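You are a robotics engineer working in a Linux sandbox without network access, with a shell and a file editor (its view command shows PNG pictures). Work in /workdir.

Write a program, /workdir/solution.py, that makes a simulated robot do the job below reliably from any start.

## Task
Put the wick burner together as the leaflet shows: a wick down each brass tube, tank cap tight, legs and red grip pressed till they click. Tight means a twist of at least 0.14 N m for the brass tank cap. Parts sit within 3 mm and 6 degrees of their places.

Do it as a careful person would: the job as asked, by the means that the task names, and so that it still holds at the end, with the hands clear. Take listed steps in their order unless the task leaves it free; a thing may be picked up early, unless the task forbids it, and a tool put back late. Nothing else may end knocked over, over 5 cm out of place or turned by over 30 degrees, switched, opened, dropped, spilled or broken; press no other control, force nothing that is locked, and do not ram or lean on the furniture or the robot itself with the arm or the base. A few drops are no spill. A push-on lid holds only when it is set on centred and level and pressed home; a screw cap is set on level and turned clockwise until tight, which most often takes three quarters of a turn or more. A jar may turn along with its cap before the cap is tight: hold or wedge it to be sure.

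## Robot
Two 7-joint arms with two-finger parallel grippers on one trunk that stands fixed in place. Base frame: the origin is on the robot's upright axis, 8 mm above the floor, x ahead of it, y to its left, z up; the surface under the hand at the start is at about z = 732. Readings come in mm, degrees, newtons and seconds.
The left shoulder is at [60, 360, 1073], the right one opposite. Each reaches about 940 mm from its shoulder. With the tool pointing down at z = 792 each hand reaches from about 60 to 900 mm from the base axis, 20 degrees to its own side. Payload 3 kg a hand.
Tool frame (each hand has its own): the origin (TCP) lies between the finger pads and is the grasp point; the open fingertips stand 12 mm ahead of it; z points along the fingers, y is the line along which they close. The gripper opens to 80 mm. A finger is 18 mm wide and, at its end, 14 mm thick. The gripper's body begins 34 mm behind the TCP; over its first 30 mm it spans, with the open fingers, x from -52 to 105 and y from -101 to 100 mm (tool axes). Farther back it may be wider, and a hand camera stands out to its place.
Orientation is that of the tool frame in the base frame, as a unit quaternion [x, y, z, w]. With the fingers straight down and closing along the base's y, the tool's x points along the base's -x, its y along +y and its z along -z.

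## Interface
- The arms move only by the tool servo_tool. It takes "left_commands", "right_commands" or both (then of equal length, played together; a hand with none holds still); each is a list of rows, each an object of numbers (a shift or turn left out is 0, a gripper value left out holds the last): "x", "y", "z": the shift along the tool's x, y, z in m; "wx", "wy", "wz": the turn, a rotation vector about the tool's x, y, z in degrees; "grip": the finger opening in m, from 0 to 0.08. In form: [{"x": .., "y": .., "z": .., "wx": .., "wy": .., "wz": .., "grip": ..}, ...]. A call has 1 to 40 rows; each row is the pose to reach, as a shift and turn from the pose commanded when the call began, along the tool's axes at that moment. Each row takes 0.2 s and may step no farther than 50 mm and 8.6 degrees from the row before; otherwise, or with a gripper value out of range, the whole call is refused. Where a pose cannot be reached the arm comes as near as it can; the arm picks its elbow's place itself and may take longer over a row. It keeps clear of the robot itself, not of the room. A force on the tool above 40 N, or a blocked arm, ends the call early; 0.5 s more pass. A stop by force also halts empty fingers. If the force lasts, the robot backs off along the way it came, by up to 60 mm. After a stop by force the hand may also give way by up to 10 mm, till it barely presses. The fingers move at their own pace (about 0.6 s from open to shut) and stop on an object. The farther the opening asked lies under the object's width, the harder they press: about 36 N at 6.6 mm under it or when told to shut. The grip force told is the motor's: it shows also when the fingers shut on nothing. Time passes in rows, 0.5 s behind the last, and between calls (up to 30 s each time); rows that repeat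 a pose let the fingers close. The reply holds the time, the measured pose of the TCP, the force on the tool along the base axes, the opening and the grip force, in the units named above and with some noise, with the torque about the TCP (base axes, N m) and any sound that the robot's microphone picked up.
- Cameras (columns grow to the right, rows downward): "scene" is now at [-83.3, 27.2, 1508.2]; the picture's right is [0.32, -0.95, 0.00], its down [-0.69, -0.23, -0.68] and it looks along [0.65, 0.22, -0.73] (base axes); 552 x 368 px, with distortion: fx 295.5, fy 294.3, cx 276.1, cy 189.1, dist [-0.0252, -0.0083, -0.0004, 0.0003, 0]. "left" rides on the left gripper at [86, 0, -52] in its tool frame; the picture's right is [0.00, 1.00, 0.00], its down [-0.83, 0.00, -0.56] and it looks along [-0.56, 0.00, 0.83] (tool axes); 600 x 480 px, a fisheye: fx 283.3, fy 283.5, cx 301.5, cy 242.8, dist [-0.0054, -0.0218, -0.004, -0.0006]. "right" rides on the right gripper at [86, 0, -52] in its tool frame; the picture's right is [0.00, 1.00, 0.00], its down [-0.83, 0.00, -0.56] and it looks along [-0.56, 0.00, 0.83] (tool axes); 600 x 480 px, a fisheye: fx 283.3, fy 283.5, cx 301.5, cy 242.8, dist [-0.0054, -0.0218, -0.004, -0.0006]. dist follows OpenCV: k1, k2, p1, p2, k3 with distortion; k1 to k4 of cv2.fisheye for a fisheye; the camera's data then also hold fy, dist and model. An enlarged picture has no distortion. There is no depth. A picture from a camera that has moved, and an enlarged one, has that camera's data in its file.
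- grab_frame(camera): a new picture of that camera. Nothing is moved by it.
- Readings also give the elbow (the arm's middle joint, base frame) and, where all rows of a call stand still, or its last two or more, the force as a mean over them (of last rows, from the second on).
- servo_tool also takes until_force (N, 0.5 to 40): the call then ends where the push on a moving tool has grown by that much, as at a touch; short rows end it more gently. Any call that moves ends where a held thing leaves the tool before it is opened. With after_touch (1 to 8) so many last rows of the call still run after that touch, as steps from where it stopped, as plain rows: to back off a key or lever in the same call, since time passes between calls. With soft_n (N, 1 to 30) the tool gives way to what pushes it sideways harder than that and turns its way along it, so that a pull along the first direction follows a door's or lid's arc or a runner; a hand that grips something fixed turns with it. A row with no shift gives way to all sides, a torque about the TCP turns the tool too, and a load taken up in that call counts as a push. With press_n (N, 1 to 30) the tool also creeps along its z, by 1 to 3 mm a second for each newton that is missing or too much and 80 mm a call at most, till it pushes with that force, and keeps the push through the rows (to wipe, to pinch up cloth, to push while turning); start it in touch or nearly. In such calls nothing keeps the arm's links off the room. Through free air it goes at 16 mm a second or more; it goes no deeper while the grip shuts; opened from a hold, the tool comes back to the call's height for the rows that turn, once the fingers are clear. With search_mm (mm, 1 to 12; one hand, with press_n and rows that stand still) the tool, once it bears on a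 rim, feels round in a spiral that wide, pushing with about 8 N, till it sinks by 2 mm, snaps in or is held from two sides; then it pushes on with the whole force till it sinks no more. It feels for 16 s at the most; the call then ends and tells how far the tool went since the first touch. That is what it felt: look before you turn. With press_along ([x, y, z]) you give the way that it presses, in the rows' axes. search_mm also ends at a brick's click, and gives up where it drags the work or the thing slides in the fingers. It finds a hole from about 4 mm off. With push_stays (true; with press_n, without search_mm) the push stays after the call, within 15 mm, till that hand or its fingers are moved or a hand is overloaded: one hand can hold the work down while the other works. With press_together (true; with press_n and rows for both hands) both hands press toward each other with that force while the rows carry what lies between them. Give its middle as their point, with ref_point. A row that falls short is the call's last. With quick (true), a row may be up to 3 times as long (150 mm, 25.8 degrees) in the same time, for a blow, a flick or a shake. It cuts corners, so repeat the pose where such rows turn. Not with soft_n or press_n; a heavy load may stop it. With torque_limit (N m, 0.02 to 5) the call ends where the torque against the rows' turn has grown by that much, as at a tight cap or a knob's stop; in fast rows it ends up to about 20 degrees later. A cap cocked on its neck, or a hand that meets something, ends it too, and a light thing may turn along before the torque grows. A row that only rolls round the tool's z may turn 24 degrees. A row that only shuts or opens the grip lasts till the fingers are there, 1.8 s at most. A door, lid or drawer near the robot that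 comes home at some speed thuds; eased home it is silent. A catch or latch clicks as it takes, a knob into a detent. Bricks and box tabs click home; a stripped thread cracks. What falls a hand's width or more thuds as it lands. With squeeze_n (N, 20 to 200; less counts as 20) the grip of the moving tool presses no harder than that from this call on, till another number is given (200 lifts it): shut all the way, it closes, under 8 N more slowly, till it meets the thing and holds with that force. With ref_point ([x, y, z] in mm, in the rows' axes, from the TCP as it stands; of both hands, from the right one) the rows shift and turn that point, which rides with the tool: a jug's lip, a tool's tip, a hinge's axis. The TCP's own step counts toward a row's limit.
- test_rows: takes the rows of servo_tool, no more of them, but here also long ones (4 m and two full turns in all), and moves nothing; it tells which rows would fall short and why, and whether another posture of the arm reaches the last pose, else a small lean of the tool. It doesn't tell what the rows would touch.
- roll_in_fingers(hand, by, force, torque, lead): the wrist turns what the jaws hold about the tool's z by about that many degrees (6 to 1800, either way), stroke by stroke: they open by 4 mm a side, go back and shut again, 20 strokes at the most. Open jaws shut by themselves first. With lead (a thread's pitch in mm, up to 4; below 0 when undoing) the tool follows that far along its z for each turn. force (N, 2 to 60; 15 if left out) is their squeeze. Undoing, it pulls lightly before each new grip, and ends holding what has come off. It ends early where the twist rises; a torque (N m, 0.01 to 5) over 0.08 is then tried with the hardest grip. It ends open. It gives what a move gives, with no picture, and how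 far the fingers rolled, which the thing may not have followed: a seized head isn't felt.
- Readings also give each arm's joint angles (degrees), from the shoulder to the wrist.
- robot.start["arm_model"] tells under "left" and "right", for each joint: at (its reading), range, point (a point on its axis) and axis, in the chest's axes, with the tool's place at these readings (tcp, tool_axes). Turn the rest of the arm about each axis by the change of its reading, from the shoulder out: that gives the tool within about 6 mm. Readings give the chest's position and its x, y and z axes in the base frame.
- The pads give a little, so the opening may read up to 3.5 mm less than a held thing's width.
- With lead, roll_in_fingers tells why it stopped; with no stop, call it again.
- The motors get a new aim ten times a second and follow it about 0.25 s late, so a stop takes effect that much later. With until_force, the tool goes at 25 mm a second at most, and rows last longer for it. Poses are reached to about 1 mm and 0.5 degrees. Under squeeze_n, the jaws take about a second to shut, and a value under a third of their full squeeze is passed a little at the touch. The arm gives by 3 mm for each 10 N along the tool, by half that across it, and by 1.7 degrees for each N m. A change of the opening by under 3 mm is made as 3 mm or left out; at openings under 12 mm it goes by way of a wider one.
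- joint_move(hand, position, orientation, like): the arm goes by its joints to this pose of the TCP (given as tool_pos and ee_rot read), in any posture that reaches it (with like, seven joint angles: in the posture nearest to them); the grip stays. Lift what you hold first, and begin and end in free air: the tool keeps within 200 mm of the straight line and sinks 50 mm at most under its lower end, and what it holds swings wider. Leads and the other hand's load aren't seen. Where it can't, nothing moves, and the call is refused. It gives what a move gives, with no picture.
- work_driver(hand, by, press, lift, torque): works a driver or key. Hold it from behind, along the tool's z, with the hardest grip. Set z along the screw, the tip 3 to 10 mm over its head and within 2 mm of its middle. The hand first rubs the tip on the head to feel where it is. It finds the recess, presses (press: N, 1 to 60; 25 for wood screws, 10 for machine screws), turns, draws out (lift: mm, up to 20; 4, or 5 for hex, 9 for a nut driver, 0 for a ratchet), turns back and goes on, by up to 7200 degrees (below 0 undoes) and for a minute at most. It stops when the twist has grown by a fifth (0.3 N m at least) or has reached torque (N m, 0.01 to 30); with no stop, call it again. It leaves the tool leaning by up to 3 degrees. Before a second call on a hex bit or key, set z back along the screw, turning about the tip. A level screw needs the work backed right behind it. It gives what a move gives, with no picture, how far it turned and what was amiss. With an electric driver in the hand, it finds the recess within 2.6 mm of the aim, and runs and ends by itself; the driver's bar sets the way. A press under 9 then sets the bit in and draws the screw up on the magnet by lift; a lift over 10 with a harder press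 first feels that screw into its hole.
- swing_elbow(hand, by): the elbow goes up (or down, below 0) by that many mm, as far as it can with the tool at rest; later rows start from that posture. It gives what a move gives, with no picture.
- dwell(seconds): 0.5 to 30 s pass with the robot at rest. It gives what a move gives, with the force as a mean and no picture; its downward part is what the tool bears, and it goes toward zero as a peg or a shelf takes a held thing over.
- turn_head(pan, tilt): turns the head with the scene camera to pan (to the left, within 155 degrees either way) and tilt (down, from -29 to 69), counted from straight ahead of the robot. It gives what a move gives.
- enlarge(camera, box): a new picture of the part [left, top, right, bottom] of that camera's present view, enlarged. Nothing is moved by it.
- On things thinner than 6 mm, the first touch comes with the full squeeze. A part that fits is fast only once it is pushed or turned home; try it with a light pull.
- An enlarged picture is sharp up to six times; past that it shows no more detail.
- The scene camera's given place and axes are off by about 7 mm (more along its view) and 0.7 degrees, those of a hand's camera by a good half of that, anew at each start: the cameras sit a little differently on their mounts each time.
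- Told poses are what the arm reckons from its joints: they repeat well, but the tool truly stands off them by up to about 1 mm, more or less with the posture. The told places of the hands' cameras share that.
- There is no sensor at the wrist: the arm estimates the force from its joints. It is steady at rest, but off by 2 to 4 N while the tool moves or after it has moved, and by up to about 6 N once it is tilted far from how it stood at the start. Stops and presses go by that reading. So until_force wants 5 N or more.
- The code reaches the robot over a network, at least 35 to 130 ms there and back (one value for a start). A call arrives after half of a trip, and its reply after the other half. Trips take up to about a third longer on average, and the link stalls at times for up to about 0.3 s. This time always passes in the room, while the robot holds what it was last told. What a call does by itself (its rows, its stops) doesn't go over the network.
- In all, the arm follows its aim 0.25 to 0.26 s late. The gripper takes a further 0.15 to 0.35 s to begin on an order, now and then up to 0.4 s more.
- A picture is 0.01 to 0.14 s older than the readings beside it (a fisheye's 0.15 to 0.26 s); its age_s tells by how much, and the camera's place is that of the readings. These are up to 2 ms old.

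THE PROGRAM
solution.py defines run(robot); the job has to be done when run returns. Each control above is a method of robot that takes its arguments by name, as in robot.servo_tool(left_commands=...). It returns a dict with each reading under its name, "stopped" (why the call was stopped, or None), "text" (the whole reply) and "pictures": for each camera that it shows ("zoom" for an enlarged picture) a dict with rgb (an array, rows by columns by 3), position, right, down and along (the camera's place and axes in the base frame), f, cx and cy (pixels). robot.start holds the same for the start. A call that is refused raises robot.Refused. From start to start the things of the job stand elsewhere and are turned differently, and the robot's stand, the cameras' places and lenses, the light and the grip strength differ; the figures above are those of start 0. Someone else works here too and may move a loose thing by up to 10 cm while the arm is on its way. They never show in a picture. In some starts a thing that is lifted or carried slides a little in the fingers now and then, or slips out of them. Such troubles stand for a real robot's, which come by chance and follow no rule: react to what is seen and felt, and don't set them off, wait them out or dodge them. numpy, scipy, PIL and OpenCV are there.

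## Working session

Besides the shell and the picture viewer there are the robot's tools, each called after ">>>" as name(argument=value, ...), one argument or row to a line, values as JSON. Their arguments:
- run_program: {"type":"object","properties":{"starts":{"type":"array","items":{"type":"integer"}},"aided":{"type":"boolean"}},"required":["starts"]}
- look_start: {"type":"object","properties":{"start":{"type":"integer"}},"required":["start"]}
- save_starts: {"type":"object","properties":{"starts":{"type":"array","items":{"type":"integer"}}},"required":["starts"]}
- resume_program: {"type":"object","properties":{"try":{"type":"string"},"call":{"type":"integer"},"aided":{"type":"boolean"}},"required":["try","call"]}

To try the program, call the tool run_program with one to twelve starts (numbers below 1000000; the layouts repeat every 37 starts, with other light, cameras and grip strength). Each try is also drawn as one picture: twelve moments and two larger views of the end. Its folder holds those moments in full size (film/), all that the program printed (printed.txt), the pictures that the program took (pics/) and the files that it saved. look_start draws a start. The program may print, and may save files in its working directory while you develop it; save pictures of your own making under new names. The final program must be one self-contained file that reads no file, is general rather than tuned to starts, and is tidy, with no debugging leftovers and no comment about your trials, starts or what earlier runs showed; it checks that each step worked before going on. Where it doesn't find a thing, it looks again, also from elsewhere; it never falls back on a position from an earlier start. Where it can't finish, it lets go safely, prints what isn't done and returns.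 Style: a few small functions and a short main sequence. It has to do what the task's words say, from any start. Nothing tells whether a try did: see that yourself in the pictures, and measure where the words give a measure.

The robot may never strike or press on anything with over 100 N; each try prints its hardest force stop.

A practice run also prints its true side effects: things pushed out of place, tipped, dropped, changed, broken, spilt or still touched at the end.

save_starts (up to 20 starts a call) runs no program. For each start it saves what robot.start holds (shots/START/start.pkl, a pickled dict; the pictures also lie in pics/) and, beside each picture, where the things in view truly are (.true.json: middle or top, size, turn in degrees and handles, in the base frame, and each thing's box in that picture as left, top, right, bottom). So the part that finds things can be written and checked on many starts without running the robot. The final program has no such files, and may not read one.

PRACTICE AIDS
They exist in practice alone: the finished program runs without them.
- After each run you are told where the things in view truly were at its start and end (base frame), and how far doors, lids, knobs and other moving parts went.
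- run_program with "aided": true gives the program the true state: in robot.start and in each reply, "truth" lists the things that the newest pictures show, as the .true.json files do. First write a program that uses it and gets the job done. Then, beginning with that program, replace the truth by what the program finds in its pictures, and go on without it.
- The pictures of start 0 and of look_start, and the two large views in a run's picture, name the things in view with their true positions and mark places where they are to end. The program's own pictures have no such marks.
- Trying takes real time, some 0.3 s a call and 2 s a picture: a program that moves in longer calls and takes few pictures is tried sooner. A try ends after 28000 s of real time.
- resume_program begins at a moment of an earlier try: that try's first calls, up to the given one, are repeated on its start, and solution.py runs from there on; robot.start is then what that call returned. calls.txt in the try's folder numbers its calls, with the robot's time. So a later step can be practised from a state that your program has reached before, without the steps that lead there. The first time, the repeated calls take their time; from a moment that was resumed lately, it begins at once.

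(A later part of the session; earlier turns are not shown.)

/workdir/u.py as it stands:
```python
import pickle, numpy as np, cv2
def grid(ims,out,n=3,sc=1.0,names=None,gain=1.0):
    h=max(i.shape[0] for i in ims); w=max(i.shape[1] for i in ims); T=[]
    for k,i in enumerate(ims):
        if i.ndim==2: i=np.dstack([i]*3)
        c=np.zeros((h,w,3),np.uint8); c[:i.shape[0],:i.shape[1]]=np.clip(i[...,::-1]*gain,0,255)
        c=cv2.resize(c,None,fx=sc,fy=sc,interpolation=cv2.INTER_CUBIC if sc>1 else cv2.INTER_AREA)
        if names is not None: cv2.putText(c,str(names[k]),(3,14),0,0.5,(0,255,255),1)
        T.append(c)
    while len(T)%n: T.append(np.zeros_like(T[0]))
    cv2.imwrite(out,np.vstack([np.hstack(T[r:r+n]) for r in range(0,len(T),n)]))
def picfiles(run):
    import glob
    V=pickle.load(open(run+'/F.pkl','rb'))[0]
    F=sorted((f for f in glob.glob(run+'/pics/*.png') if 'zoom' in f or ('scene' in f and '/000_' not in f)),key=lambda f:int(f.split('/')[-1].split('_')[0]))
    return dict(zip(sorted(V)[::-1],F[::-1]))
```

```bash
cd /workdir && cat src/c_arm.py src/d_plan.py
```

```text
# -------------------------------------------------------------------- arms

class Arm:
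    """One arm with its hand camera. Rows count from the commanded pose, so that is tracked as the aim."""

    def __init__(self, robot, name):
        self.robot, self.name = robot, name
        self.side = 1 if name == "left" else -1
        self.shoulder = np.array([60.0, 360.0 * self.side, 1073.0])
        self.home = hand_pose(self.shoulder + [330, 170 * self.side, 0], 0, 0)
        self.sounds, self.free_moves, self.refused = "", 3, []
        self.part = self.hold = None
        self.read(robot.start)
        self.aim = self.tool
        self.lens = robot.start["pictures"][name]
        self.mount = self.told_mount = inv(self.tool) @ camera_pose(self.lens)

    def read(self, reply):
        turn = Rotation.from_quat(reply[self.name + "_ee_rot"]).as_rotvec(degrees=True)
        self.tool = pose(reply[self.name + "_tool_pos"], turn)
        self.opening, self.squeeze = reply[self.name + "_opening"], reply[self.name + "_gripper_force"]
        self.twisted = abs(reply[self.name + "_joint angles"][2]) > 30
        self.sounds += str(reply.get("heard") or "")
        return reply.get("stopped")

    def row(self, target, share=1):
        change = inv(self.aim) @ target
        values = share * np.r_[change[:3, 3] / 1000, turn_of(change)]
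        return dict(zip(("x", "y", "z", "wx", "wy", "wz"), values.tolist()))

    def move(self, target, step=45, grip=None, wait=1, **options):
        """Goes straight to the target; returns why it stopped early, if it did."""
        change = inv(self.aim) @ target
        count = min(40 - wait, int(max(norm(change[:3, 3]) / step, norm(turn_of(change)) / 8)) + 1)
        rows = [self.row(target, min(1, (k + 1) / count)) for k in range(count + wait)]
        if grip is not None:
            rows[0]["grip"] = min(grip, 80) / 1000
        reply = self.robot.servo_tool(**{self.name + "_commands": rows}, **options)
        stopped = self.read(reply)
        error = inv(target) @ self.tool
        astray = norm(error[:3, 3]) > 3 or norm(turn_of(error)) > 3
        self.free_moves = 0 if stopped or astray or "press_n" in options else self.free_moves + 1
        trust = 1 / np.clip(self.free_moves, 1, 4)
        self.aim = target @ pose(trust * error[:3, 3], trust * turn_of(error))
        if astray and "out of reach" in reply["text"]:
            raise OutOfReach(f"the {self.name} arm falls short")
        return stopped

    def go(self, target, **options):
        stopped = self.move(target, **options)
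        if stopped:
            raise Failed(stopped)

    def shut(self):
        """Closes the fingers gently, and then as hard as they can."""
        for squeeze in (20, 200):
            self.move(self.aim, grip=0, wait=3, squeeze_n=squeeze)

    def unwind(self):
        """Goes home by the joints, into the plain posture with the elbow up."""
        self.read(self.robot.joint_move(hand=self.name, position=self.home[:3, 3].tolist(), orientation=[0, 1, 0, 0],
                                        like=[27 * self.side, -30, 0, 148, 0, 62, 27 * self.side]))
        self.aim, self.free_moves = self.tool, 0

    def press(self, force, **options):
        self.move(self.aim, wait=14, press_n=force, press_along=(-self.aim[2, :3]).tolist(), **options)

    def wrist(self, tools):
        """For tool poses: the wrist's centre, the reach to spare and about the last joint's angle."""
        shoulder = np.einsum("...ji,...j->...i", tools[..., :3, :3], self.shoulder - tools[..., :3, 3])
        centre = 88 * unit(shoulder * [1, 1, 0]) - 207 * UP
        angle = (self.side * bearing(shoulder.T) + 225) % 360 - 225
        return np.einsum("...ij,...j->...i", tools[..., :3, :3], centre) + tools[..., :3, 3], 719 - norm(shoulder - centre, axis=-1), angle

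    def way(self, start, target, clearance, load):
        """Poses leading up and across to above the target, with the hand and its load above the clearance."""
        turns = [self.side * self.wrist(frame)[2] + bearing(frame[:3, 3] - self.shoulder) for frame in (start, target)]
        halfway = pose((start + target)[:3, 3] / 2, UP * (turns[1] - turns[0]) / 2) @ pose(turn=turn_of(start))
        way = [start, halfway, target] if abs(turns[1] - turns[0]) > 130 else [start, target]
        points = np.vstack([box_points(hand_boxes(80), 999), load])
        hang = max(-(points @ between(a, b, share)[2, :3]).min() for a, b in zip(way, way[1:]) for share in np.linspace(0, 1, 7))
        return [raised(frame, max(0, clearance + hang - frame[2, 3])) for frame in way]

    def can_follow(self, targets):
        reply = self.robot.test_rows(**{self.name + "_commands": [self.row(target) for target in targets]})
        return not reply.get(self.name + " hand would fall short")

    def zoom(self, point, radius):
        sight = apply(inv(self.tool @ self.mount), point)
        focal = self.lens["f"]
        centre = [self.lens["cx"], self.lens["cy"]] + focal * unit(sight[:2]) * np.arccos(unit(sight)[2])
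        half = np.clip(focal * np.arctan(radius / norm(sight)), 48, 220)
        size = np.array(self.lens["rgb"].shape[1::-1])
        centre = np.clip(centre, half, size - half)
        box = np.r_[centre - half, centre + half].astype(int).tolist()
        return self.robot.enlarge(camera=self.name, box=box)["pictures"]["zoom"]

    def look(self, point, radius):
        picture = self.zoom(point, radius)
        self.tool = camera_pose(picture) @ inv(self.told_mount)
        return View(picture, self.tool @ self.mount, self.tool, self.opening)

    def calibrate(self):
        """Finds how the camera really sits on the hand, from the edges of the finger pads."""
        pads = pad_edges(80)
        guesses = [raised(inv(self.told_mount), depth) for depth in (-10, -5, 0, 5, 10)]
        for heading in (0, 40, -40):
            self.go(self.home @ spin(heading), grip=80, wait=4)
            views = [View(self.zoom(apply(self.tool, [0, y, 3]), 24), np.eye(4)) for y in (-47, 47)]
            score, tool = best_fit(views, pads, guesses, [3, 3, 3, 0.3, 0.3, 0.3])
            if score > 0.7:
                self.mount = inv(fit(views, pads, tool, [0.4] * 6))
                return
        raise Failed(f"the {self.name} camera does not show the fingers")


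# ------------------------------------------------------------------- parts

ANY, RED, BRASS = ((0, 0, 0), (9, 9, 9)), ((1.8, 0.6, 0), (9, 1.3, 2)), ((1, 0, 0), (1.7, 0.63, 2))
BLUE, SOOTY = ((0, 1.12, 0), (0.85, 3, 2)), ((0.95, 0.8, 0), (1.24, 1.1, 0.55))
GREY, PALE = ((0.92, 0.88, 0), (1.12, 1.12, 0.62)), ((0.92, 0.7, 0.25), (1.25, 1.1, 2))
BROWN, BLUISH = ((1.18, 0.6, 0.15), (1.55, 0.87, 0.65)), ((0, 1.05, 0), (0.93, 3, 2))
BOARD, GAP = 10, 9
STANCES = [(tilt, 8) for tilt in range(30, -51, -10)] + [(tilt, depth) for tilt in (-52, 65, 78, 90) for depth in (8, 11, 14)]
STANCES += [(tilt, 11) for tilt in (-20, 0, 20)]


@dataclass(eq=False)
class Kind:
    name: str
    shape: Shape
    colour: tuple
    places: list                      # of its foot, in the tank's axes
    entry: float                      # how far above its place it begins to engage
    hold: tuple                       # where the fingers take it, closing along its y
    width: float
    drop: float = 0                   # how far above its place it is let go
    fastening: str = ""
    holder: Shape = None
    turns: range = range(0, 360, 10)  # about its own axis, which all look the same

    def grasps(self):
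        """Tool poses in the part's axes."""
        headings = (0, 180) if any(self.hold[:2]) else (0,)
        return np.array([hand_pose(self.hold, heading, tilt) @ pose(-depth * UP) for heading in headings for tilt, depth in STANCES])


LEAFLET = [
    Kind("wick", WICK, PALE, TUBES, 32, (0, 0, 36), 7, drop=13, holder=WICK_HOLDER),
    Kind("red grip", GRIP, RED, [LEVER_PIN], 12, (0, 0, 14), 20, fastening="click"),
    Kind("tank cap", CAP, BRASS, [NECK], 12, (0, 0, 11), 31, drop=6, fastening="thread"),
    Kind("small sleeve", SMALL_SLEEVE, SOOTY, [80 * UP], 6, (0, 0, 48), 59),
    Kind("flame spreader", SPREADER, GREY, [137 * UP], 6, (0, 0, 19), 15),
    Kind("large sleeve", LARGE_SLEEVE, SOOTY, [80 * UP], 5, (0, 55.9, 53), 3),
    Kind("jacket", JACKET, BLUE, [80 * UP], 5, (0, 67, 76), 3),
    Kind("leg", LEG, PALE, SOCKETS, 19, (0, 0, 110), 14, fastening="click", holder=LEG_HOLDER),
    Kind("pan ring", PAN_RING, GREY, [177.5 * UP], 11, (50, 0, 12), 5, turns=range(30, 360, 120))]


@dataclass(eq=False)
class Thing:
    shape: Shape
    frame: np.ndarray
    kind: Kind = None
    sure: bool = True
    fast: bool = False

    @property
    def middle(self):
        return apply(self.frame, self.shape.middle)


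@dataclass(eq=False)
class Seat:
    """A place for a part, on the burner or in a holder."""
    base: Thing
    position: np.ndarray
    entry: float
    drop: float = 0

    @property
    def frame(self):
        return self.base.frame @ pose(self.position)


# ---------------------------------------------------------------- planning

class Relief:
    """A map of the heights on the table, widened by several margins."""
    MARGINS = (0, 2, 4, 10, 20)

    def __init__(self, floor, boards, things):
        skins = [apply(thing.frame, thing.shape.skin(int(4 * thing.shape.radius * (thing.shape.radius + thing.shape.height))))
                 for thing in things]
        points = np.vstack([boards, *skins])
        heights = np.full((600, 1100), floor - 2, np.float32)
        np.maximum.at(heights, self.cells(points), points[:, 2].astype(np.float32))
        discs = [cv2.getStructuringElement(cv2.MORPH_ELLIPSE, (margin + 1, margin + 1)) for margin in self.MARGINS]
        self.layers = np.dstack([cv2.dilate(heights, disc) + margin for disc, margin in zip(discs, self.MARGINS)])

    @staticmethod
    def cells(points):
        return np.clip(points[..., 0] / 2, 0, 599).astype(int), np.clip(points[..., 1] / 2 + 550, 0, 1099).astype(int)

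    def cost(self, points, weights):
        """For each set of points: the sum of the weights of the margins that it enters."""
        return (self.layers[self.cells(points)] > points[..., 2:]).any(-2) @ weights


NEVER = 1000


def room_costs(relief, kind, frame, tools, opening):
    """How cramped each tool pose is, and how badly its camera sees the part."""
    def carried(points):
        return points @ tools[:, :3, :3].transpose(0, 2, 1) + tools[:, None, :3, 3]

    fingers, body = np.split(hand_boxes(opening), [8])
    eye, target = carried(CAMERA[None]), apply(frame, min(kind.shape.height, 36) * UP)
    sight = target + np.linspace(0, 1, 30)[:, None] * (eye - target)
    sight = np.where(norm((sight - target)[..., :2], axis=-1, keepdims=True) > kind.shape.radius + 6, sight, eye)
    return (relief.cost(carried(box_points(fingers, 6)), [NEVER, 8, 3, 0.5, 0])
            + relief.cost(carried(box_points(body, 13)), [NEVER, NEVER, 30, 4, 1])
            + relief.cost(sight, [5, 0, 1, 0, 0]))


def arm_costs(arm, tools, height):
    """How awkward each tool pose is for the arm, also when lifted to the height."""
    _, spare, swivel = arm.wrist(tools)
    lifted = tools.copy()
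    lifted[:, 2, 3] = height
    spare = np.minimum(spare, arm.wrist(lifted)[1] + 5)
    costs = 80 / np.maximum(spare, 1) + (swivel / 70) ** 2 + 20 * (1 + tools[:, 2, 2]) + 200 * tools[:, 2, 1] ** 2
    barred = (spare < 6) | (swivel < -185) | (swivel > 95) | (abs(tools[:, 2, 1]) > 0.2)
    for refused in arm.refused:
        barred |= (abs(tools - refused) < [0.15, 0.15, 0.15, 15]).all((1, 2))
    return costs + NEVER * barred


@dataclass
class Move:
    """One arm takes a part, turned about its axis by the first turn, to a seat, turned by the second."""
    arm: Arm
    part: Thing
    seat: Seat
    grasp: np.ndarray
    turns: list

    def tools(self):
        return [spot.frame @ spin(turn) @ self.grasp for spot, turn in zip((self.part, self.seat), self.turns)]


def plan(relief, arms, parts, seats, stops, height):
    """The first move of the easiest way to fill the hardest seat, directly or by way of a stop."""
    kind = parts[0].kind
    grasps, costs = kind.grasps(), {}
    weakness = np.resize([depth - 8 for _, depth in STANCES], len(grasps))[:, None]
    for spot in parts + seats + stops:
        turns = np.array(kind.turns) - kind.turns[0] * (spot in parts)
        frame = spot.frame if spot in parts else raised(spot.frame, spot.drop)
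        tools = (frame @ np.array([spin(turn) for turn in turns]) @ grasps[:, None]).reshape(-1, 4, 4)
        table = np.array([arm_costs(arm, tools, height) for arm in arms])
        usable = table.min(0) < NEVER
        table[:, usable] += room_costs(relief, kind, frame, tools[usable], kind.width + GAP)
        table = table.reshape(len(arms), len(grasps), -1) + weakness
        costs[spot] = table.min(2), turns[table.argmin(2)]

    def hop(start, end):
        return costs[start][0] + costs[end][0]

    def route(part, seat):
        detours = [(hop(part, stop).min() + 10 + hop(stop, seat).min(), part, stop) for stop in stops]
        return min([(hop(part, seat).min(), part, seat)] + detours, key=first)

    routes = [[route(part, seat) for part in parts] for seat in seats]
    routes = [options for options in routes if min(options, key=first)[0] < NEVER]
    if not routes:
        raise Failed(f"no way to bring the {kind.name} to its place")
    _, part, seat = min(max(routes, key=lambda options: sum(map(first, options))), key=first)
    choice = np.unravel_index(hop(part, seat).argmin(), (len(arms), len(grasps)))
    log('plan', kind.name, 'cost %.1f' % _, 'hop %.1f+%.1f' % (costs[part][0][choice], costs[seat][0][choice]), arms[choice[0]].name, STANCES[choice[1] % len(STANCES)], 'stop' if seat in stops else '')
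    return Move(arms[choice[0]], part, seat, grasps[choice[1]], [costs[spot][1][choice] for spot in (part, seat)])
```

```bash
cd /workdir && cat src/e_bench.py src/f_job.py
```

```text
# --------------------------------------------------------- finding things

def resting(shape, tilt, direction, floor):
    frame = spin(direction) @ pose(turn=(0, tilt, 0)) @ pose(-shape.middle)
    return raised(frame, floor - apply(frame, shape.edges[:, :3])[:, 2].min())


class Bench:
    """The arms, and what they have seen of the things on the table."""

    def __init__(self, robot):
        self.robot, self.arms = robot, [Arm(robot, "left"), Arm(robot, "right")]
        self.burner, self.floor = Thing(TANK, pose(740 * UP)), 740
        self.things, self.boards = [self.burner], np.empty((0, 3))
        self.seats = {kind: [Seat(self.burner, place, kind.entry, kind.drop) for place in kind.places] for kind in LEAFLET}

    def parts(self, kind):
        return [thing for thing in self.things if thing.kind is kind]

    def around(self, centre, but=None):
        """What may hide something at the centre."""
        return [(thing.shape, thing.frame) for thing in self.things if thing is not but
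                and norm((thing.middle - centre)[:2]) < thing.shape.radius + thing.shape.height + 70]

    def clearance(self):
        held = [arm.part for arm in self.arms]
        return 25 + max(self.floor + 160, *[thing.frame[2, 3] + thing.shape.height for thing in self.things if thing not in held])

    def park(self, but=None):
        for arm in self.arms:
            if arm.twisted or arm is not but and norm(arm.aim - arm.home) > 5:
                self.go_home(arm)

    def go_home(self, arm):
        with suppress(OutOfReach):
            self.cross(arm, arm.home)
        arm.unwind()

    def travel(self, arm, target, opening=None):
        """Brings the hand to above the target, starting afresh from home if the arm winds up on the way."""
        with suppress(OutOfReach):
            self.cross(arm, target, opening)
            if not arm.twisted or arm.can_follow([target]):
                return
        self.go_home(arm)
        self.cross(arm, target, opening)

    def cross(self, arm, target, opening=None):
        load = apply(arm.hold, arm.part.shape.edges[:, :3]) if arm.part else 0 * UP
        *way, last = arm.way(arm.aim, target, self.clearance(), load)
        for tool in way:
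            if norm(tool - arm.aim) > 1:
                arm.go(tool, wait=0)
        arm.go(last, grip=opening)

    def views(self, centre, radius, slant=10):
        """Pictures of a place from two sides, at about that slant from straight above."""
        arm = min(self.arms, key=lambda arm: abs(norm((centre - arm.shoulder)[:2]) - 450))
        back = pose(-CAMERA - (250 + 0.65 * radius) * np.array([-0.35, 0, 0.937]))
        self.park(but=arm)
        views = []
        for side in (1, -1):
            options = []
            for swivel, tilt in itertools.product((45, 60, 75), range(30, -50, -10)):
                tool = hand_pose(centre, bearing(centre - arm.shoulder) + side * swivel, tilt) @ back
                wrist, spare, _ = arm.wrist(tool)
                cramped = max(0, 20 - spare, (150 - norm((wrist - arm.shoulder)[:2])) / 2)
                options.append((abs(20 - tilt - slant) + swivel / 2 + 3 * cramped, tool))
            with suppress(OutOfReach):
                self.travel(arm, min(options, key=first)[1], 80)
            views.append(arm.look(centre, radius))
        return views

    def stations(self):
        """Places to look at round the burner, those beside it first."""
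        ahead = (bearing(self.burner.frame[:3, 0]) + 45) % 90 - 45
        spots = [(300, 100), (300, -100), (90, 180), (520, 90), (520, -90), (330, 50), (330, -50)]
        return [self.burner.frame[:3, 3] + polar(radius, ahead + angle, 20) for radius, angle in spots]

    def find_burner(self):
        """Finds the tank with the head's camera, and then exactly with a hand's."""
        head, posts = Shape(*TANK.profiles[:3]), Shape(*TANK.profiles[3:])
        for pan in (0, 25, -25):
            self.park()
            self.robot.turn_head(pan=pan, tilt=47)
            picture = self.robot.grab_frame(camera="scene")["pictures"]["scene"]
            for guess in candidates([View(picture, camera_pose(picture))], TANK_RIM, BLUISH, [pose(self.floor * UP)], (700, 0), 600, 1):
                views = self.views(apply(guess, 40 * UP), 150)
                guesses = candidates(views, head, ANY, [pose((self.floor + up) * UP) for up in (-12, 0, 12)], guess[:3, 3], 60, 4)
                _, frame = best_fit(views, head, guesses, [4, 4, 6, 0, 0, 0])
                frame = max((frame @ spin(turn) for turn in range(0, 360, 3)), key=lambda frame: agreement(views, posts, frame))
                score, frame = best_fit(views, self.burner.shape, [frame], [1, 1, 2, 0, 0, 2])
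                show('burner', views, self.burner.shape, frame)
                if score > 0.4:
                    self.burner.frame, self.burner.sure, self.floor = frame, True, frame[2, 3]
                    return
        raise Failed("the tank is not to be seen")

    def sightings(self, views, kind, shape, tilts, centre, reach, guesses=()):
        """(agreement, pose) of the parts of a kind that show in the views and are not known yet, best first."""
        turns = range(0, 360, 15) if len(kind.turns) > 3 else range(0, 120, 4)
        rests = [resting(shape, tilt, turn, self.floor + height) for height in ((0, BOARD) if shape is kind.shape else [BOARD])
                 for tilt in tilts for turn in (turns if tilt or len(kind.turns) == 3 else [0])]
        found = []
        for frame in [*guesses, *candidates(views, shape, kind.colour, rests, centre, reach, len(kind.places) + 5)]:
            doubt = 6 * (lean(frame) > 5)
            found.append(best_fit(views, shape, [frame], [2, 2, 1, doubt, doubt, max(doubt, 2)], self.around(frame[:3, 3])))
        taken = [part.middle for part in self.parts(kind)]
        for score, frame in sorted(found, key=first, reverse=True):
            if score > 0.4 and all(norm((apply(frame, kind.shape.middle) - middle)[:2]) > 15 for middle in taken):
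                taken.append(apply(frame, kind.shape.middle))
                yield score, frame

    def note_boards(self, views, centre):
        grid = np.moveaxis(np.mgrid[-240:240:2, -240:240:2, 0:1][..., 0], 0, -1) + [*centre[:2], self.floor + BOARD]
        brown = np.all([view.coloured(BROWN)[view.pixels(grid)] for view in views], 0)
        self.boards = np.vstack([self.boards, grid[cv2.blur(brown.astype(np.float32), (5, 5)) > 0.7]])

    def inspect(self, kind, frame):
        """Looks closely at a part that seems to be at the frame, and notes how it really lies."""
        centre = apply(frame, kind.shape.middle)
        views = self.views(centre, kind.shape.size + 25, 30)
        score, frame = next(self.sightings(views, kind, kind.shape, (0, 15, 30, 90), centre, 0, [frame]), (0, frame))
        show('inspect', views, kind.shape, frame)
        if score > 0.55:
            self.things.append(Thing(kind.shape, frame, kind))

    def missing(self, kind):
        return len(self.seats[kind]) - len(self.parts(kind))

    def survey(self, kinds, places=()):
        """Looks at the places, and then round the burner, until all parts of these kinds have been seen."""
        for centre, radius in [*places, *[(station, 230) for station in self.stations()]]:
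            kinds = sorted(filter(self.missing, kinds), key=lambda kind: -kind.shape.radius)
            if not kinds:
                return
            views = self.views(centre, radius)
            if not places:
                self.note_boards(views, centre)
            for kind in kinds:
                holders = [thing for thing in self.things if thing.shape is kind.holder or thing.kind is kind and thing.shape is not kind.shape]
                shape = kind.shape.joined(kind.holder) if kind.holder and len(holders) < len(kind.places) else kind.shape
                may_lie = shape is kind.shape and (bool(places) or shape.radius < 30)
                for _, frame in list(self.sightings(views, kind, shape, (0, 20, 90) if may_lie else [0], centre, radius + 30))[:self.missing(kind) + 1]:
                    log('survey', kind.name, round(_, 2), frame[:3, 3].round(), round(lean(frame)), self.missing(kind))
                    if self.missing(kind) and may_lie:
                        self.inspect(kind, frame)
                    elif self.missing(kind):
                        self.things.append(Thing(shape, frame, kind))

    def catch_up(self, kind):
        """Looks for whatever is no longer where it was seen."""
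        if not self.burner.sure:
            self.find_burner()
        for part in [thing for thing in self.things if thing.kind and not thing.sure]:
            self.things.remove(part)
            if part.shape is part.kind.shape:
                self.inspect(part.kind, part.frame)
            self.survey([part.kind], [(part.middle, 150), (self.burner.middle, 170)])
        if not self.parts(kind):
            self.survey([kind], [(self.burner.middle, 170)])

    def measure(self, thing, views, spread):
        """Updates a thing's pose from new views of it."""
        score, frame = best_fit(views, thing.shape, [thing.frame], spread, self.around(thing.middle, thing))
        show('measure', views, thing.shape, frame, self.around(thing.middle, thing), thing.frame)
        if score < 0.3:
            thing.sure = False
            raise Failed(f"the {thing.kind.name if thing.kind else 'burner'} is not where it should be")
        thing.frame = frame


# --------------------------------------------------------------- handling

def choose(bench, kind):
    """The next move for a kind of part that the arm says it can make."""
    parts = [part for part in bench.parts(kind) if not part.fast]
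    if not parts:
        raise Failed(f"no {kind.name} is to be seen")
    stops = [Seat(holder, 0 * UP, kind.holder.height) for holder in bench.things
             if holder.shape is kind.holder and all(norm(holder.frame - part.frame) > 8 for part in parts)]
    if kind.shape.radius < 20 and not kind.holder:
        stops = [Seat(bench.burner, polar(100, angle, 47), 4) for angle in range(0, 360, 60)]
    parts = [part for part in parts if norm((part.middle - bench.burner.middle)[:2]) < TANK.radius] or parts
    relief = Relief(bench.floor, bench.boards, bench.things)
    for _ in range(30):
        move = plan(relief, bench.arms, parts, bench.seats[kind], stops, bench.clearance() + kind.hold[2] + 8)
        bench.park(but=move.arm)
        start, way = move.arm.aim, []
        for tool in move.tools():
            way += move.arm.way(start, tool, bench.clearance(), inv(move.grasp)[:3, 3] * bool(way)) + [tool]
            start = tool
            if not move.arm.can_follow(way):
                move.arm.refused.append(tool)
                break
        else:
            return move
    raise Failed(f"the {kind.name} or its place is out of reach")


def pick(bench, move):
    arm, part, kind = move.arm, move.part, move.part.kind
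    part.frame = part.frame @ spin(move.turns[0])
    doubt = 3 if lean(part.frame) > 5 else 0.7 * bool(kind.holder)
    spread = np.array([2, 2, 1.5, doubt, doubt, max(doubt, 1)])
    bench.travel(arm, part.frame @ move.grasp, kind.width + GAP)
    views = [arm.look(part.middle, part.shape.size + 20)]
    bench.measure(part, views, spread)
    arm.go(raised(part.frame @ move.grasp, 45), until_force=10)
    views.append(arm.look(part.middle, part.shape.size + 8))
    bench.measure(part, views, spread)
    part.sure = False
    arm.go(raised(part.frame @ move.grasp, 36))
    arm.move(part.frame @ move.grasp, step=3, until_force=7)
    if arm.tool[2, 3] > (part.frame @ move.grasp)[2, 3] + 3:
        arm.refused.append(part.frame @ move.grasp)
        raise Failed(f"something is in the way at the {kind.name}")
    arm.shut()
    if part.shape is not kind.shape:
        part.shape = kind.shape
        bench.things.append(Thing(kind.holder, part.frame))
    error = inv(arm.tool) @ part.frame @ move.grasp
    arm.part, arm.hold = part, pose(error[:3, 3] * [1, 0, 1], turn_of(error) * [0, 1, 0]) @ inv(move.grasp)


def lift(arm):
    feel_hold(arm)
    if arm.move(raised(arm.aim, 25), step=3, until_force=10):
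        raise Failed(f"the {arm.part.kind.name} does not come away")
    feel_hold(arm)


def feel_hold(arm):
    kind = arm.part.kind
    if arm.squeeze < 8 or not max(0.8, 0.8 * kind.width - 2) < arm.opening < kind.width + 3:
        raise Failed(f"the {kind.name} is not in the fingers as it should be")


def measure_hold(bench, arm):
    """Updates how the part sits in the fingers, also when it has slid."""
    feel_hold(arm)
    part, frame = arm.part, arm.tool @ arm.hold
    views = [arm.look(apply(frame, part.shape.middle), part.shape.size + 10)]
    spreads = [0.3, 0.3, 0.3, 0.7, 1, 0.7], [part.shape.radius / 15, 0.3, 5, 0.7, 5, 0.7]
    part.frame = refit(views, part.shape, frame, *spreads, bench.around(frame[:3, 3], part), frame @ pose(part.kind.hold))
    show('hold', views, part.shape, part.frame, bench.around(frame[:3, 3], part), frame)
    arm.hold = inv(arm.tool) @ part.frame


def place(bench, move):
    arm, part, seat = move.arm, move.part, move.seat

    def tool(height):
        return raised(seat.frame, height) @ spin(move.turns[1]) @ inv(arm.hold)

    def engaged():
        offset = (arm.tool @ arm.hold - seat.frame)[:3, 3]
        return offset[2] < (seat.entry + seat.drop) / 2 and norm(offset[:2]) < 8

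    bench.travel(arm, tool(0))
    measure_hold(bench, arm)
    wide = arm.look(seat.base.middle, seat.base.shape.size + 10)
    bench.measure(seat.base, [wide], [2, 2, 1, 0, 0, 1.5])
    for attempt in range(4):
        arm.go(tool(seat.entry + 12), until_force=10)
        close = arm.look(apply(seat.frame, seat.entry * UP), part.shape.radius + 40)
        bench.measure(seat.base, [wide, close, close], [1, 1, 1, 0, 0, 0.5])
        measure_hold(bench, arm)
        arm.go(tool(seat.entry + 5))
        arm.move(tool(seat.drop - 2), step=2, until_force=7)
        log('height', (arm.tool @ arm.hold - seat.frame)[:3, 3])
        if attempt and not engaged():
            arm.press(8, search_mm=4)
            log('height after search', (arm.tool @ arm.hold - seat.frame)[:3, 3])
        feel_hold(arm)
        if engaged():
            return
    raise Failed(f"the {part.kind.name} does not go into its place")


def release(arm):
    part, arm.part = arm.part, None
    part.frame = arm.tool @ arm.hold
    arm.move(arm.aim, grip=part.kind.width + GAP, wait=3)


def put_back(bench, arm, origin):
    """Sets the part down where it came from, if it is still in the fingers."""
    if arm.opening > 0.8:
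        tool = origin @ inv(arm.hold)
        with suppress(Failed):
            if norm((tool - arm.aim)[:2, 3]) > 10:
                bench.travel(arm, tool)
            arm.go(raised(tool, 25), until_force=10)
            arm.go(tool, step=3, until_force=7)
    release(arm)


def click(arm):
    for _ in range(3):
        arm.press(28)
        if "snap" in arm.sounds or "click" in arm.sounds:
            return True
    return False


def screw_tight(bench, cap):
    """Turns the cap in short strokes that keep the hand off the burner's head, until the twist has risen twice."""
    arm = min(bench.arms, key=lambda arm: norm(cap.middle - arm.shoulder))
    outward = bearing(cap.middle - bench.burner.middle)
    heading = min(outward + 30, outward + 210, key=lambda heading: abs(arm.wrist(hand_pose(cap.middle, heading - 30, 0))[2] + 40))
    tight = 0
    for stroke in range(30):
        if stroke % 6 == 0 or tight:
            bench.travel(arm, hand_pose(cap.middle, heading, 0), 42)
            bench.measure(bench.burner, [arm.look(bench.burner.middle, 135)], [2, 2, 1, 0, 0, 1.5])
        start = hand_pose(apply(bench.burner.frame, NECK + 20 * UP), heading, 0)
        arm.go(start, **({"until_force": 10} if arm.aim[2, 3] > start[2, 3] + 20 else {}))
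        reply = bench.robot.roll_in_fingers(hand=arm.name, by=60, force=20, torque=0.25, lead=3)
        tight = tight + 1 if "twist" in str(arm.read(reply)) else 0
        arm.aim, arm.free_moves = arm.tool, 0
        if tight > 2 or tight == 2 and reply["fingers rolled"] < 15:
            return True
    return False


def transfer(bench, move):
    """Takes a part to a seat and, if that is its place, fastens it."""
    arm, part = move.arm, move.part
    fastening = move.seat in bench.seats[part.kind] and part.kind.fastening
    pick(bench, move)
    origin, arm.sounds = part.frame, ""
    try:
        lift(arm)
        place(bench, move)
    except Failed:
        put_back(bench, arm, origin)
        raise
    part.fast = fastening == "click" and click(arm)
    release(arm)
    part.frame, part.sure = move.seat.frame @ spin(move.turns[1]), True
    part.fast = part.fast or fastening == "thread" and screw_tight(bench, part)
    if fastening and not part.fast:
        raise Failed(f"the {part.kind.name} is not fast")


def confirm(bench, part, seat):
    """Looks whether a part sits right, and if so counts it as a piece of the burner."""
    burner, kind = bench.burner, part.kind
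    middle = apply(seat.frame, part.shape.middle)
    views, others = bench.views(middle, part.shape.size + 45, 40), bench.around(middle, part)
    bench.measure(burner, views, [1, 1, 1, 0, 0, 0.5])
    for view in views:
        view.align(burner.shape, burner.frame)
    seated = swung(part.frame, UP, seat.frame[:3, 3])
    part.frame = refit(views, part.shape, seated, [0.4, 0.4, 0.4, 0.8, 0.8, 0.3], [2, 2, 5, 3, 3, 1], others)
    part.sure = agreement(views, part.shape, part.frame, others) > 0.4
    show('confirm', views, part.shape, part.frame, others)
    log('CONFIRM', kind.name, part.middle - middle, lean(part.frame).round(1), ['%.2f' % agreement([v], part.shape, part.frame, others) for v in views])
    if not part.sure:
        raise Failed(f"the {kind.name} is not in its place")
    if norm(part.middle - middle) < 3.5 and lean(part.frame) < 6:
        bench.seats[kind].remove(seat)
        bench.things.remove(part)
        burner.shape = burner.shape.joined(part.shape, apply(inv(burner.frame), part.middle) - part.shape.middle)
        checkpoint(bench, kind, bench.seats[kind])
        return True


def advance(bench, kind):
    """Checks a part that seems to be in its place; failing that, brings one there."""
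    bench.catch_up(kind)
    for part, seat in itertools.product(bench.parts(kind), bench.seats[kind]):
        if norm((part.frame - seat.frame)[:3, 3]) < 12 and (part.fast or not kind.fastening) and confirm(bench, part, seat):
            return
    transfer(bench, choose(bench, kind))


def install(bench, kind):
    problem = Failed(f"the {kind.name} does not sit right")
    for _ in range(2 * len(kind.places) + 5):
        try:
            advance(bench, kind)
        except (Failed, bench.robot.Refused) as setback:
            log('SETBACK', setback)
            problem = setback
        if not bench.seats[kind]:
            return
    raise problem


def run(robot):
    bench, steps = Bench(robot), list(LEAFLET)
    try:
        for arm in bench.arms:
            arm.calibrate()
        bench.find_burner()
        bench.survey(LEAFLET)
        while steps:
            install(bench, steps[0])
            steps.pop(0)
        print("The burner is assembled.")
    except (Failed, robot.Refused) as problem:
        print(f"Stopped: {problem}. Not done: {', '.join(kind.name for kind in steps)}.")
    bench.park()
```

```bash
cd /workdir && cat src/z_dev.py ed.py lg.py sh.py rv.py
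```

```text
# DEV
import pickle, time, os, traceback
np.set_printoptions(suppress=True, precision=2, linewidth=220)
LOG = open('log.txt', 'w'); N = [0, 0]; T0 = time.time()
def log(*a):
    print('[%d %.0fs]' % (N[0], time.time() - T0), *a, file=LOG, flush=True)
    if a[0] == 'SETBACK': print(N[0], str(a[1])[:70])
def show(name, views, shape, frame, others=(), before=None):
    views = list(dict.fromkeys(views)); ims = []
    for v in views:
        im = np.clip(v.rgb * 1.35, 0, 255).astype(np.uint8)[..., ::-1].copy()
        _, *t = Outline([v], shape, frame, others, 500).parts[0]; s = v.distances[(t[1], *v.pixels(t[0]))] < 1 + .2 * t[2]
        for u, k in zip(v.project(t[0]), s): cv2.circle(im, (int(round(u[0])), int(round(u[1]))), 1, (0, 255, 0) if k else (255, 0, 255), -1)
        ims.append(cv2.resize(im, (600, 600)))
    N[1] += 1; fn = 'o%03d_%s' % (N[1], name); cv2.imwrite(fn + '.jpg', np.hstack(ims), [1, 88])
    d = '' if before is None else 'd %s rot %s' % (frame[:3, 3] - before[:3, 3], turn_of(frame @ inv(before)))
    log(fn, 'r%.0f' % shape.radius, ['%.2f' % agreement([v], shape, frame, others) for v in views], frame[:3, 3], 'lean %.1f' % lean(frame), d)
    FITS.append((fn, [v.call for v in views], shape.profiles, frame, before, [(s.profiles, f) for s, f in others]))
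FITS, VIEWS, JOINTS = [], {}, []
_init = View.__init__
def _vinit(self, picture, camera, tool=None, opening=80):
    _init(self, picture, camera, tool, opening); self.call = N[0]
    VIEWS[N[0]] = ({k: picture[k] for k in ('f', 'cx', 'cy')}, camera, tool, opening)
View.__init__ = _vinit
def checkpoint(bench, kind, seats):
    log('DONE', kind.name, len(seats))
class Spy:
    def __init__(s, robot): s.r, s.start, s.Refused = robot, robot.start, robot.Refused
    def __getattr__(s, name):
        def call(**kw):
            N[0] += 1; r = getattr(s.r, name)(**kw)
            h = kw.get('hand') or next((k.split('_')[0] for k in kw if k.endswith('_commands')), None)
            if h and name != 'test_rows': JOINTS.append((N[0], h, r[h + '_tool_pos'], r[h + '_joint angles'], r[h + '_opening']))
            opt = {k: v for k, v in kw.items() if not k.endswith('_commands') and k != 'press_along'}
            if name == 'test_rows':
                if r.get(h + ' hand would fall short'): log('test_rows', r['text'][:400])
            elif h and (opt or r.get('stopped') or r.get('heard') or 'out of reach' in r['text']):
                ex = {k: str(v)[:200] for k, v in r.items() if (k not in s.start and 'allow' not in k and 'mean' not in k and 'stop' not in k and k != 'truth') or (k == 'stopped' and v)}
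                log('  ', h[0], 't%.0f' % r['time'], opt, r[h + '_tool_pos'], 'F', r[h + '_wrist_force'], 'op', r[h + '_opening'], r[h + '_gripper_force'], ex or '', *([r[h + '_joint angles']] if 'squeeze_n' in kw else []))
            return r
        return call
_run = run
WICKS = 8
_install = install
def install(bench, kind):
    if kind.name == 'wick':
        pickle.dump((bench.floor, bench.boards, [(t.kind and t.kind.name, t.frame) for t in bench.things]), open('B.pkl', 'wb'))
        del bench.seats[kind][WICKS:]
    _install(bench, kind)
def run(robot):
    try: _run(Spy(robot))
    except Exception: log(traceback.format_exc()); print(traceback.format_exc()[-600:])
    finally: pickle.dump(JOINTS, open('J.pkl', 'wb')); pickle.dump((VIEWS, FITS), open('F.pkl', 'wb')); log('END cpu %.0f' % time.process_time())
def ed(p,*pairs):
    p='/workdir/src/'+p+'.py'; s=open(p).read()
    for a,b in zip(pairs[::2],pairs[1::2]):
        assert s.count(a)==1,(s.count(a),a); s=s.replace(a,b)
    open(p,'w').write(s)
import sys,re,glob
# lg.py START|RUN from to [regex]
a=sys.argv[1]; run=sorted(glob.glob('/workdir/runs/'+(a if '_' in a else '*start'+a)))[-1]; lo,hi=int(sys.argv[2]),int(sys.argv[3]); pat=sys.argv[4] if len(sys.argv)>4 else '.'
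for l in open(run+'/log.txt'):
    m=re.match(r'\[(\d+) \d+s\]',l)
    if not m or not lo<=int(m[1])<=hi or not re.search(pat,l) or ("until_force': 10}" in l and 'stopped' not in l) or "'like'" in l or ("'strokes': '1'" in l and 'stopped' not in l): continue
    l=m[1]+l[m.end():]
    for x,y in [(r'stopped in row (\d+) \(\w+ hand\): ',r'row\1 '),('the force on the tool changed by as much as was asked','FORCE'),(r'; the commanded pose.*?(one|got)',''),(r"[{}',\"]",''),('until_force: ','uf'),(r'_measure',''),(r'hand: \w+ by.*?lead: 3','roll'),(r'(\d\.\d)\d(?=[^a-z]*(lean|rot|$))',r'\1') ,(r' +',' '),(r'\[ ','['),(r' \]',']')]:
        if 'lean|' in x and ']' in l: i=l.index(']'); l=l[:i]+re.sub(x,y,l[i:])
        else: l=re.sub(x,y,l)
    print(l.rstrip()[:260])
import sys,glob,cv2,numpy as np
from u import *
# sh.py RUN ncols scale items ; item: oNNN overlay number or pNNN picture call number
run=glob.glob('/workdir/runs/'+sys.argv[1])[-1]; ims=[];N=[]
for a in sys.argv[4:]:
    r=run
    if ':' in a: r,a=a.split(':'); r=sorted(glob.glob('/workdir/runs/*start'+r))[-1]
    f=glob.glob(f'{r}/o{int(a[1:]):03d}_*')[0] if a[0]=='o' else picfiles(r)[int(a[1:])]; im=cv2.imread(f)[...,::-1]
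    for x in (range(0,im.shape[1],600) if a[0]=='o' else [0]): ims.append(im[:,x:x+600]); N.append(r.split('start')[1]+' '+f.split('/')[-1])
grid(ims,'/workdir/v/a.png',int(sys.argv[2]),float(sys.argv[3]),N)
# replay helpers: views and fits of a logged run
import glob,pickle,sys
exec(''.join(open(f).read() for f in sorted(glob.glob('/workdir/src/[a-f]_*.py'))))
from u import picfiles,grid
np.set_printoptions(suppress=True,precision=1,linewidth=200)
def log(*a): pass
def show(*a): pass
class Run:
    def __init__(s,name):
        s.dir=sorted(glob.glob('/workdir/runs/'+(name if '_' in name else '*start'+name)))[-1]
        s.V,s.F=pickle.load(open(s.dir+'/F.pkl','rb')); s.files=picfiles(s.dir)
    def view(s,call):
        p,c,t,o=s.V[call]; return View(dict(p,rgb=cv2.imread(s.files[call])[...,::-1].copy()),c,t,o)
    def fit(s,n):
        fn,calls,prof,frame,before,others=s.F[n-1]
        return [s.view(c) for c in calls],shape_of(prof),frame,before,[(shape_of(p),f) for p,f in others]
def shape_of(prof):
    sh=Shape(*prof)
    for k in LEAFLET:
        if abs(k.shape.radius-sh.radius)<.6 and len(k.shape.profiles)==len(prof): return k.shape
    return sh
def kind_of(shape): return next(k for k in LEAFLET if k.shape is shape)
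def overlay(v,shape,frame,others=(),gain=1.3):
    im=np.clip(v.rgb*gain,0,255).astype(np.uint8)
    _,*t=Outline([v],shape,frame,others,500).parts[0]; s=v.distances[(t[1],*v.pixels(t[0]))]<1+.2*t[2]
    for u,k in zip(v.project(t[0]),s): cv2.circle(im,(int(round(u[0])),int(round(u[1]))),2,(0,255,0) if k else (255,0,255),-1)
    return im
```

```bash
cd /workdir && ls runs | tail -30 && ls runs/019_start74 | head -20 && cat u.py lay.py t6.py && ls shots | head -50
```

```text
014_start21
014_start7
015_start37
015_start39
015_start46
015_start51
015_start54
015_start55
015_start56
015_start64
016_start39
016_start46
016_start51
017_start37
017_start39
017_start46
017_start51
018_start37
018_start46
018_start51
019_start39
019_start43
019_start48
019_start49
019_start55
019_start56
019_start61
019_start64
019_start68
019_start74
B.pkl
F.pkl
J.pkl
calls.txt
film
film.png
log.txt
o001_burner.jpg
o002_inspect.jpg
o003_inspect.jpg
o004_inspect.jpg
o005_measure.jpg
o006_measure.jpg
o007_hold.jpg
o008_measure.jpg
o009_measure.jpg
o010_hold.jpg
o011_measure.jpg
o012_confirm.jpg
o013_measure.jpg
import pickle, numpy as np, cv2
def grid(ims,out,n=3,sc=1.0,names=None,gain=1.0):
    h=max(i.shape[0] for i in ims); w=max(i.shape[1] for i in ims); T=[]
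    for k,i in enumerate(ims):
        if i.ndim==2: i=np.dstack([i]*3)
        c=np.zeros((h,w,3),np.uint8); c[:i.shape[0],:i.shape[1]]=np.clip(i[...,::-1]*gain,0,255)
        c=cv2.resize(c,None,fx=sc,fy=sc,interpolation=cv2.INTER_CUBIC if sc>1 else cv2.INTER_AREA)
        if names is not None: cv2.putText(c,str(names[k]),(3,14),0,0.5,(0,255,255),1)
        T.append(c)
    while len(T)%n: T.append(np.zeros_like(T[0]))
    cv2.imwrite(out,np.vstack([np.hstack(T[r:r+n]) for r in range(0,len(T),n)]))
def picfiles(run):
    import glob
    V=pickle.load(open(run+'/F.pkl','rb'))[0]
    F=sorted((f for f in glob.glob(run+'/pics/*.png') if 'zoom' in f or ('scene' in f and '/000_' not in f)),key=lambda f:int(f.split('/')[-1].split('_')[0]))
    return dict(zip(sorted(V)[::-1],F[::-1]))
import json,pickle,numpy as np
def things(s):
    T={}
    for c in ['scene','left','right']:
        for t in json.load(open(f'/workdir/shots/{s}/pics/000_{c}.true.json'))['things']:
            T[(t['name'],tuple(t['centre']))]=t
    return list(T.values())
def start(s): return pickle.load(open(f'/workdir/shots/{s}/start.pkl','rb'))
from dv import *
from lay import start
exec(open('src/c_arm.py').read()+open('src/d_plan.py').read())
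OUT=[]
def log(*a): OUT.append(a)
R={**pickle.load(open('R1.pkl','rb')),**pickle.load(open('R2.pkl','rb'))}
class Rob: pass
SHORT=['wick','grip','cap','small','spreader','large','jacket','leg','ring']
for s in eval(sys.argv[1]):
    r=Rob(); r.start=start(s); arms=[Arm(r,n) for n in('left','right')]
    T=things(s); t=[t for t in T if 'burner tank' in t['name']][0]; z=t['foot_top_z'][0]; burner=Thing(TANK,pose([*t['centre'][:2],z],(0,0,t['yaw'])))
    parts=[];holders=[]
    for k,n in zip(LEAFLET,SHORT):
        if (s,n) in R: F=[f@spin(30*(n=='ring')) for f in R[s,n]]
        else: F=[pose([*t['centre'][:2],t['foot_top_z'][0]],(0,0,t['yaw']+30)) for t in T if n in t['name'] and 'burner tank' not in t['name']]
        if n=='cap' and s not in(12,14,24): F=[pose([*apply(f,16*UP)[:2],z+10]) for f in F]
        parts+=[Thing(k.shape,f,k) for f in F]
        if k.holder: holders+=[Thing(k.holder,f) for f in F]
    t0=time.time(); out=[]
    for k in LEAFLET[1:3]:
        seats=[Seat(burner,p,k.entry,k.drop) for p in k.places]; n=0; o=[]
        while seats and n<20:
            n+=1; P=[p for p in parts if p.kind is k]
            if not P: break
            stops=[Seat(h,0*UP,18) for h in holders if h.shape is k.holder and all(norm(h.frame[:3,3]-p.frame[:3,3])>5 for p in P)]
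            if k.name in('red grip','tank cap'): stops=[Seat(burner,polar(100,a,47),0) for a in range(0,360,60)]
            rel=Relief(z,np.zeros((0,3)),[burner]+parts+holders)
            try: m=plan(rel,arms,P,seats,stops,rel.layers[...,0].max()+25+k.hold[2]+8)
            except Failed as e: o.append('FAIL %s %s'%(P[0].frame[:3,3]-[0,0,z],P[0].frame[:3,2])); break
            a=OUT[-1]; o.append('%s%d%s:%s'%(a[4][0],a[5][0],'*'*bool(a[6]),'+'.join('%.0f'%float(x) for x in a[3][4:].split('+'))))
            m.part.frame=m.seat.frame
            if m.seat in seats: seats.remove(m.seat); parts.remove(m.part); burner.shape=burner.shape.joined(k.shape,m.seat.position)
        out.append(k.name.split()[0][:5]+' '+' '.join(o))
    print(s,' | '.join(out),'%.0fs'%(time.time()-t0),flush=True)
0
1
10
11
12
13
14
15
16
17
18
19
2
20
21
22
23
24
25
26
27
28
29
3
30
31
32
33
34
35
36
4
5
6
7
8
9
```

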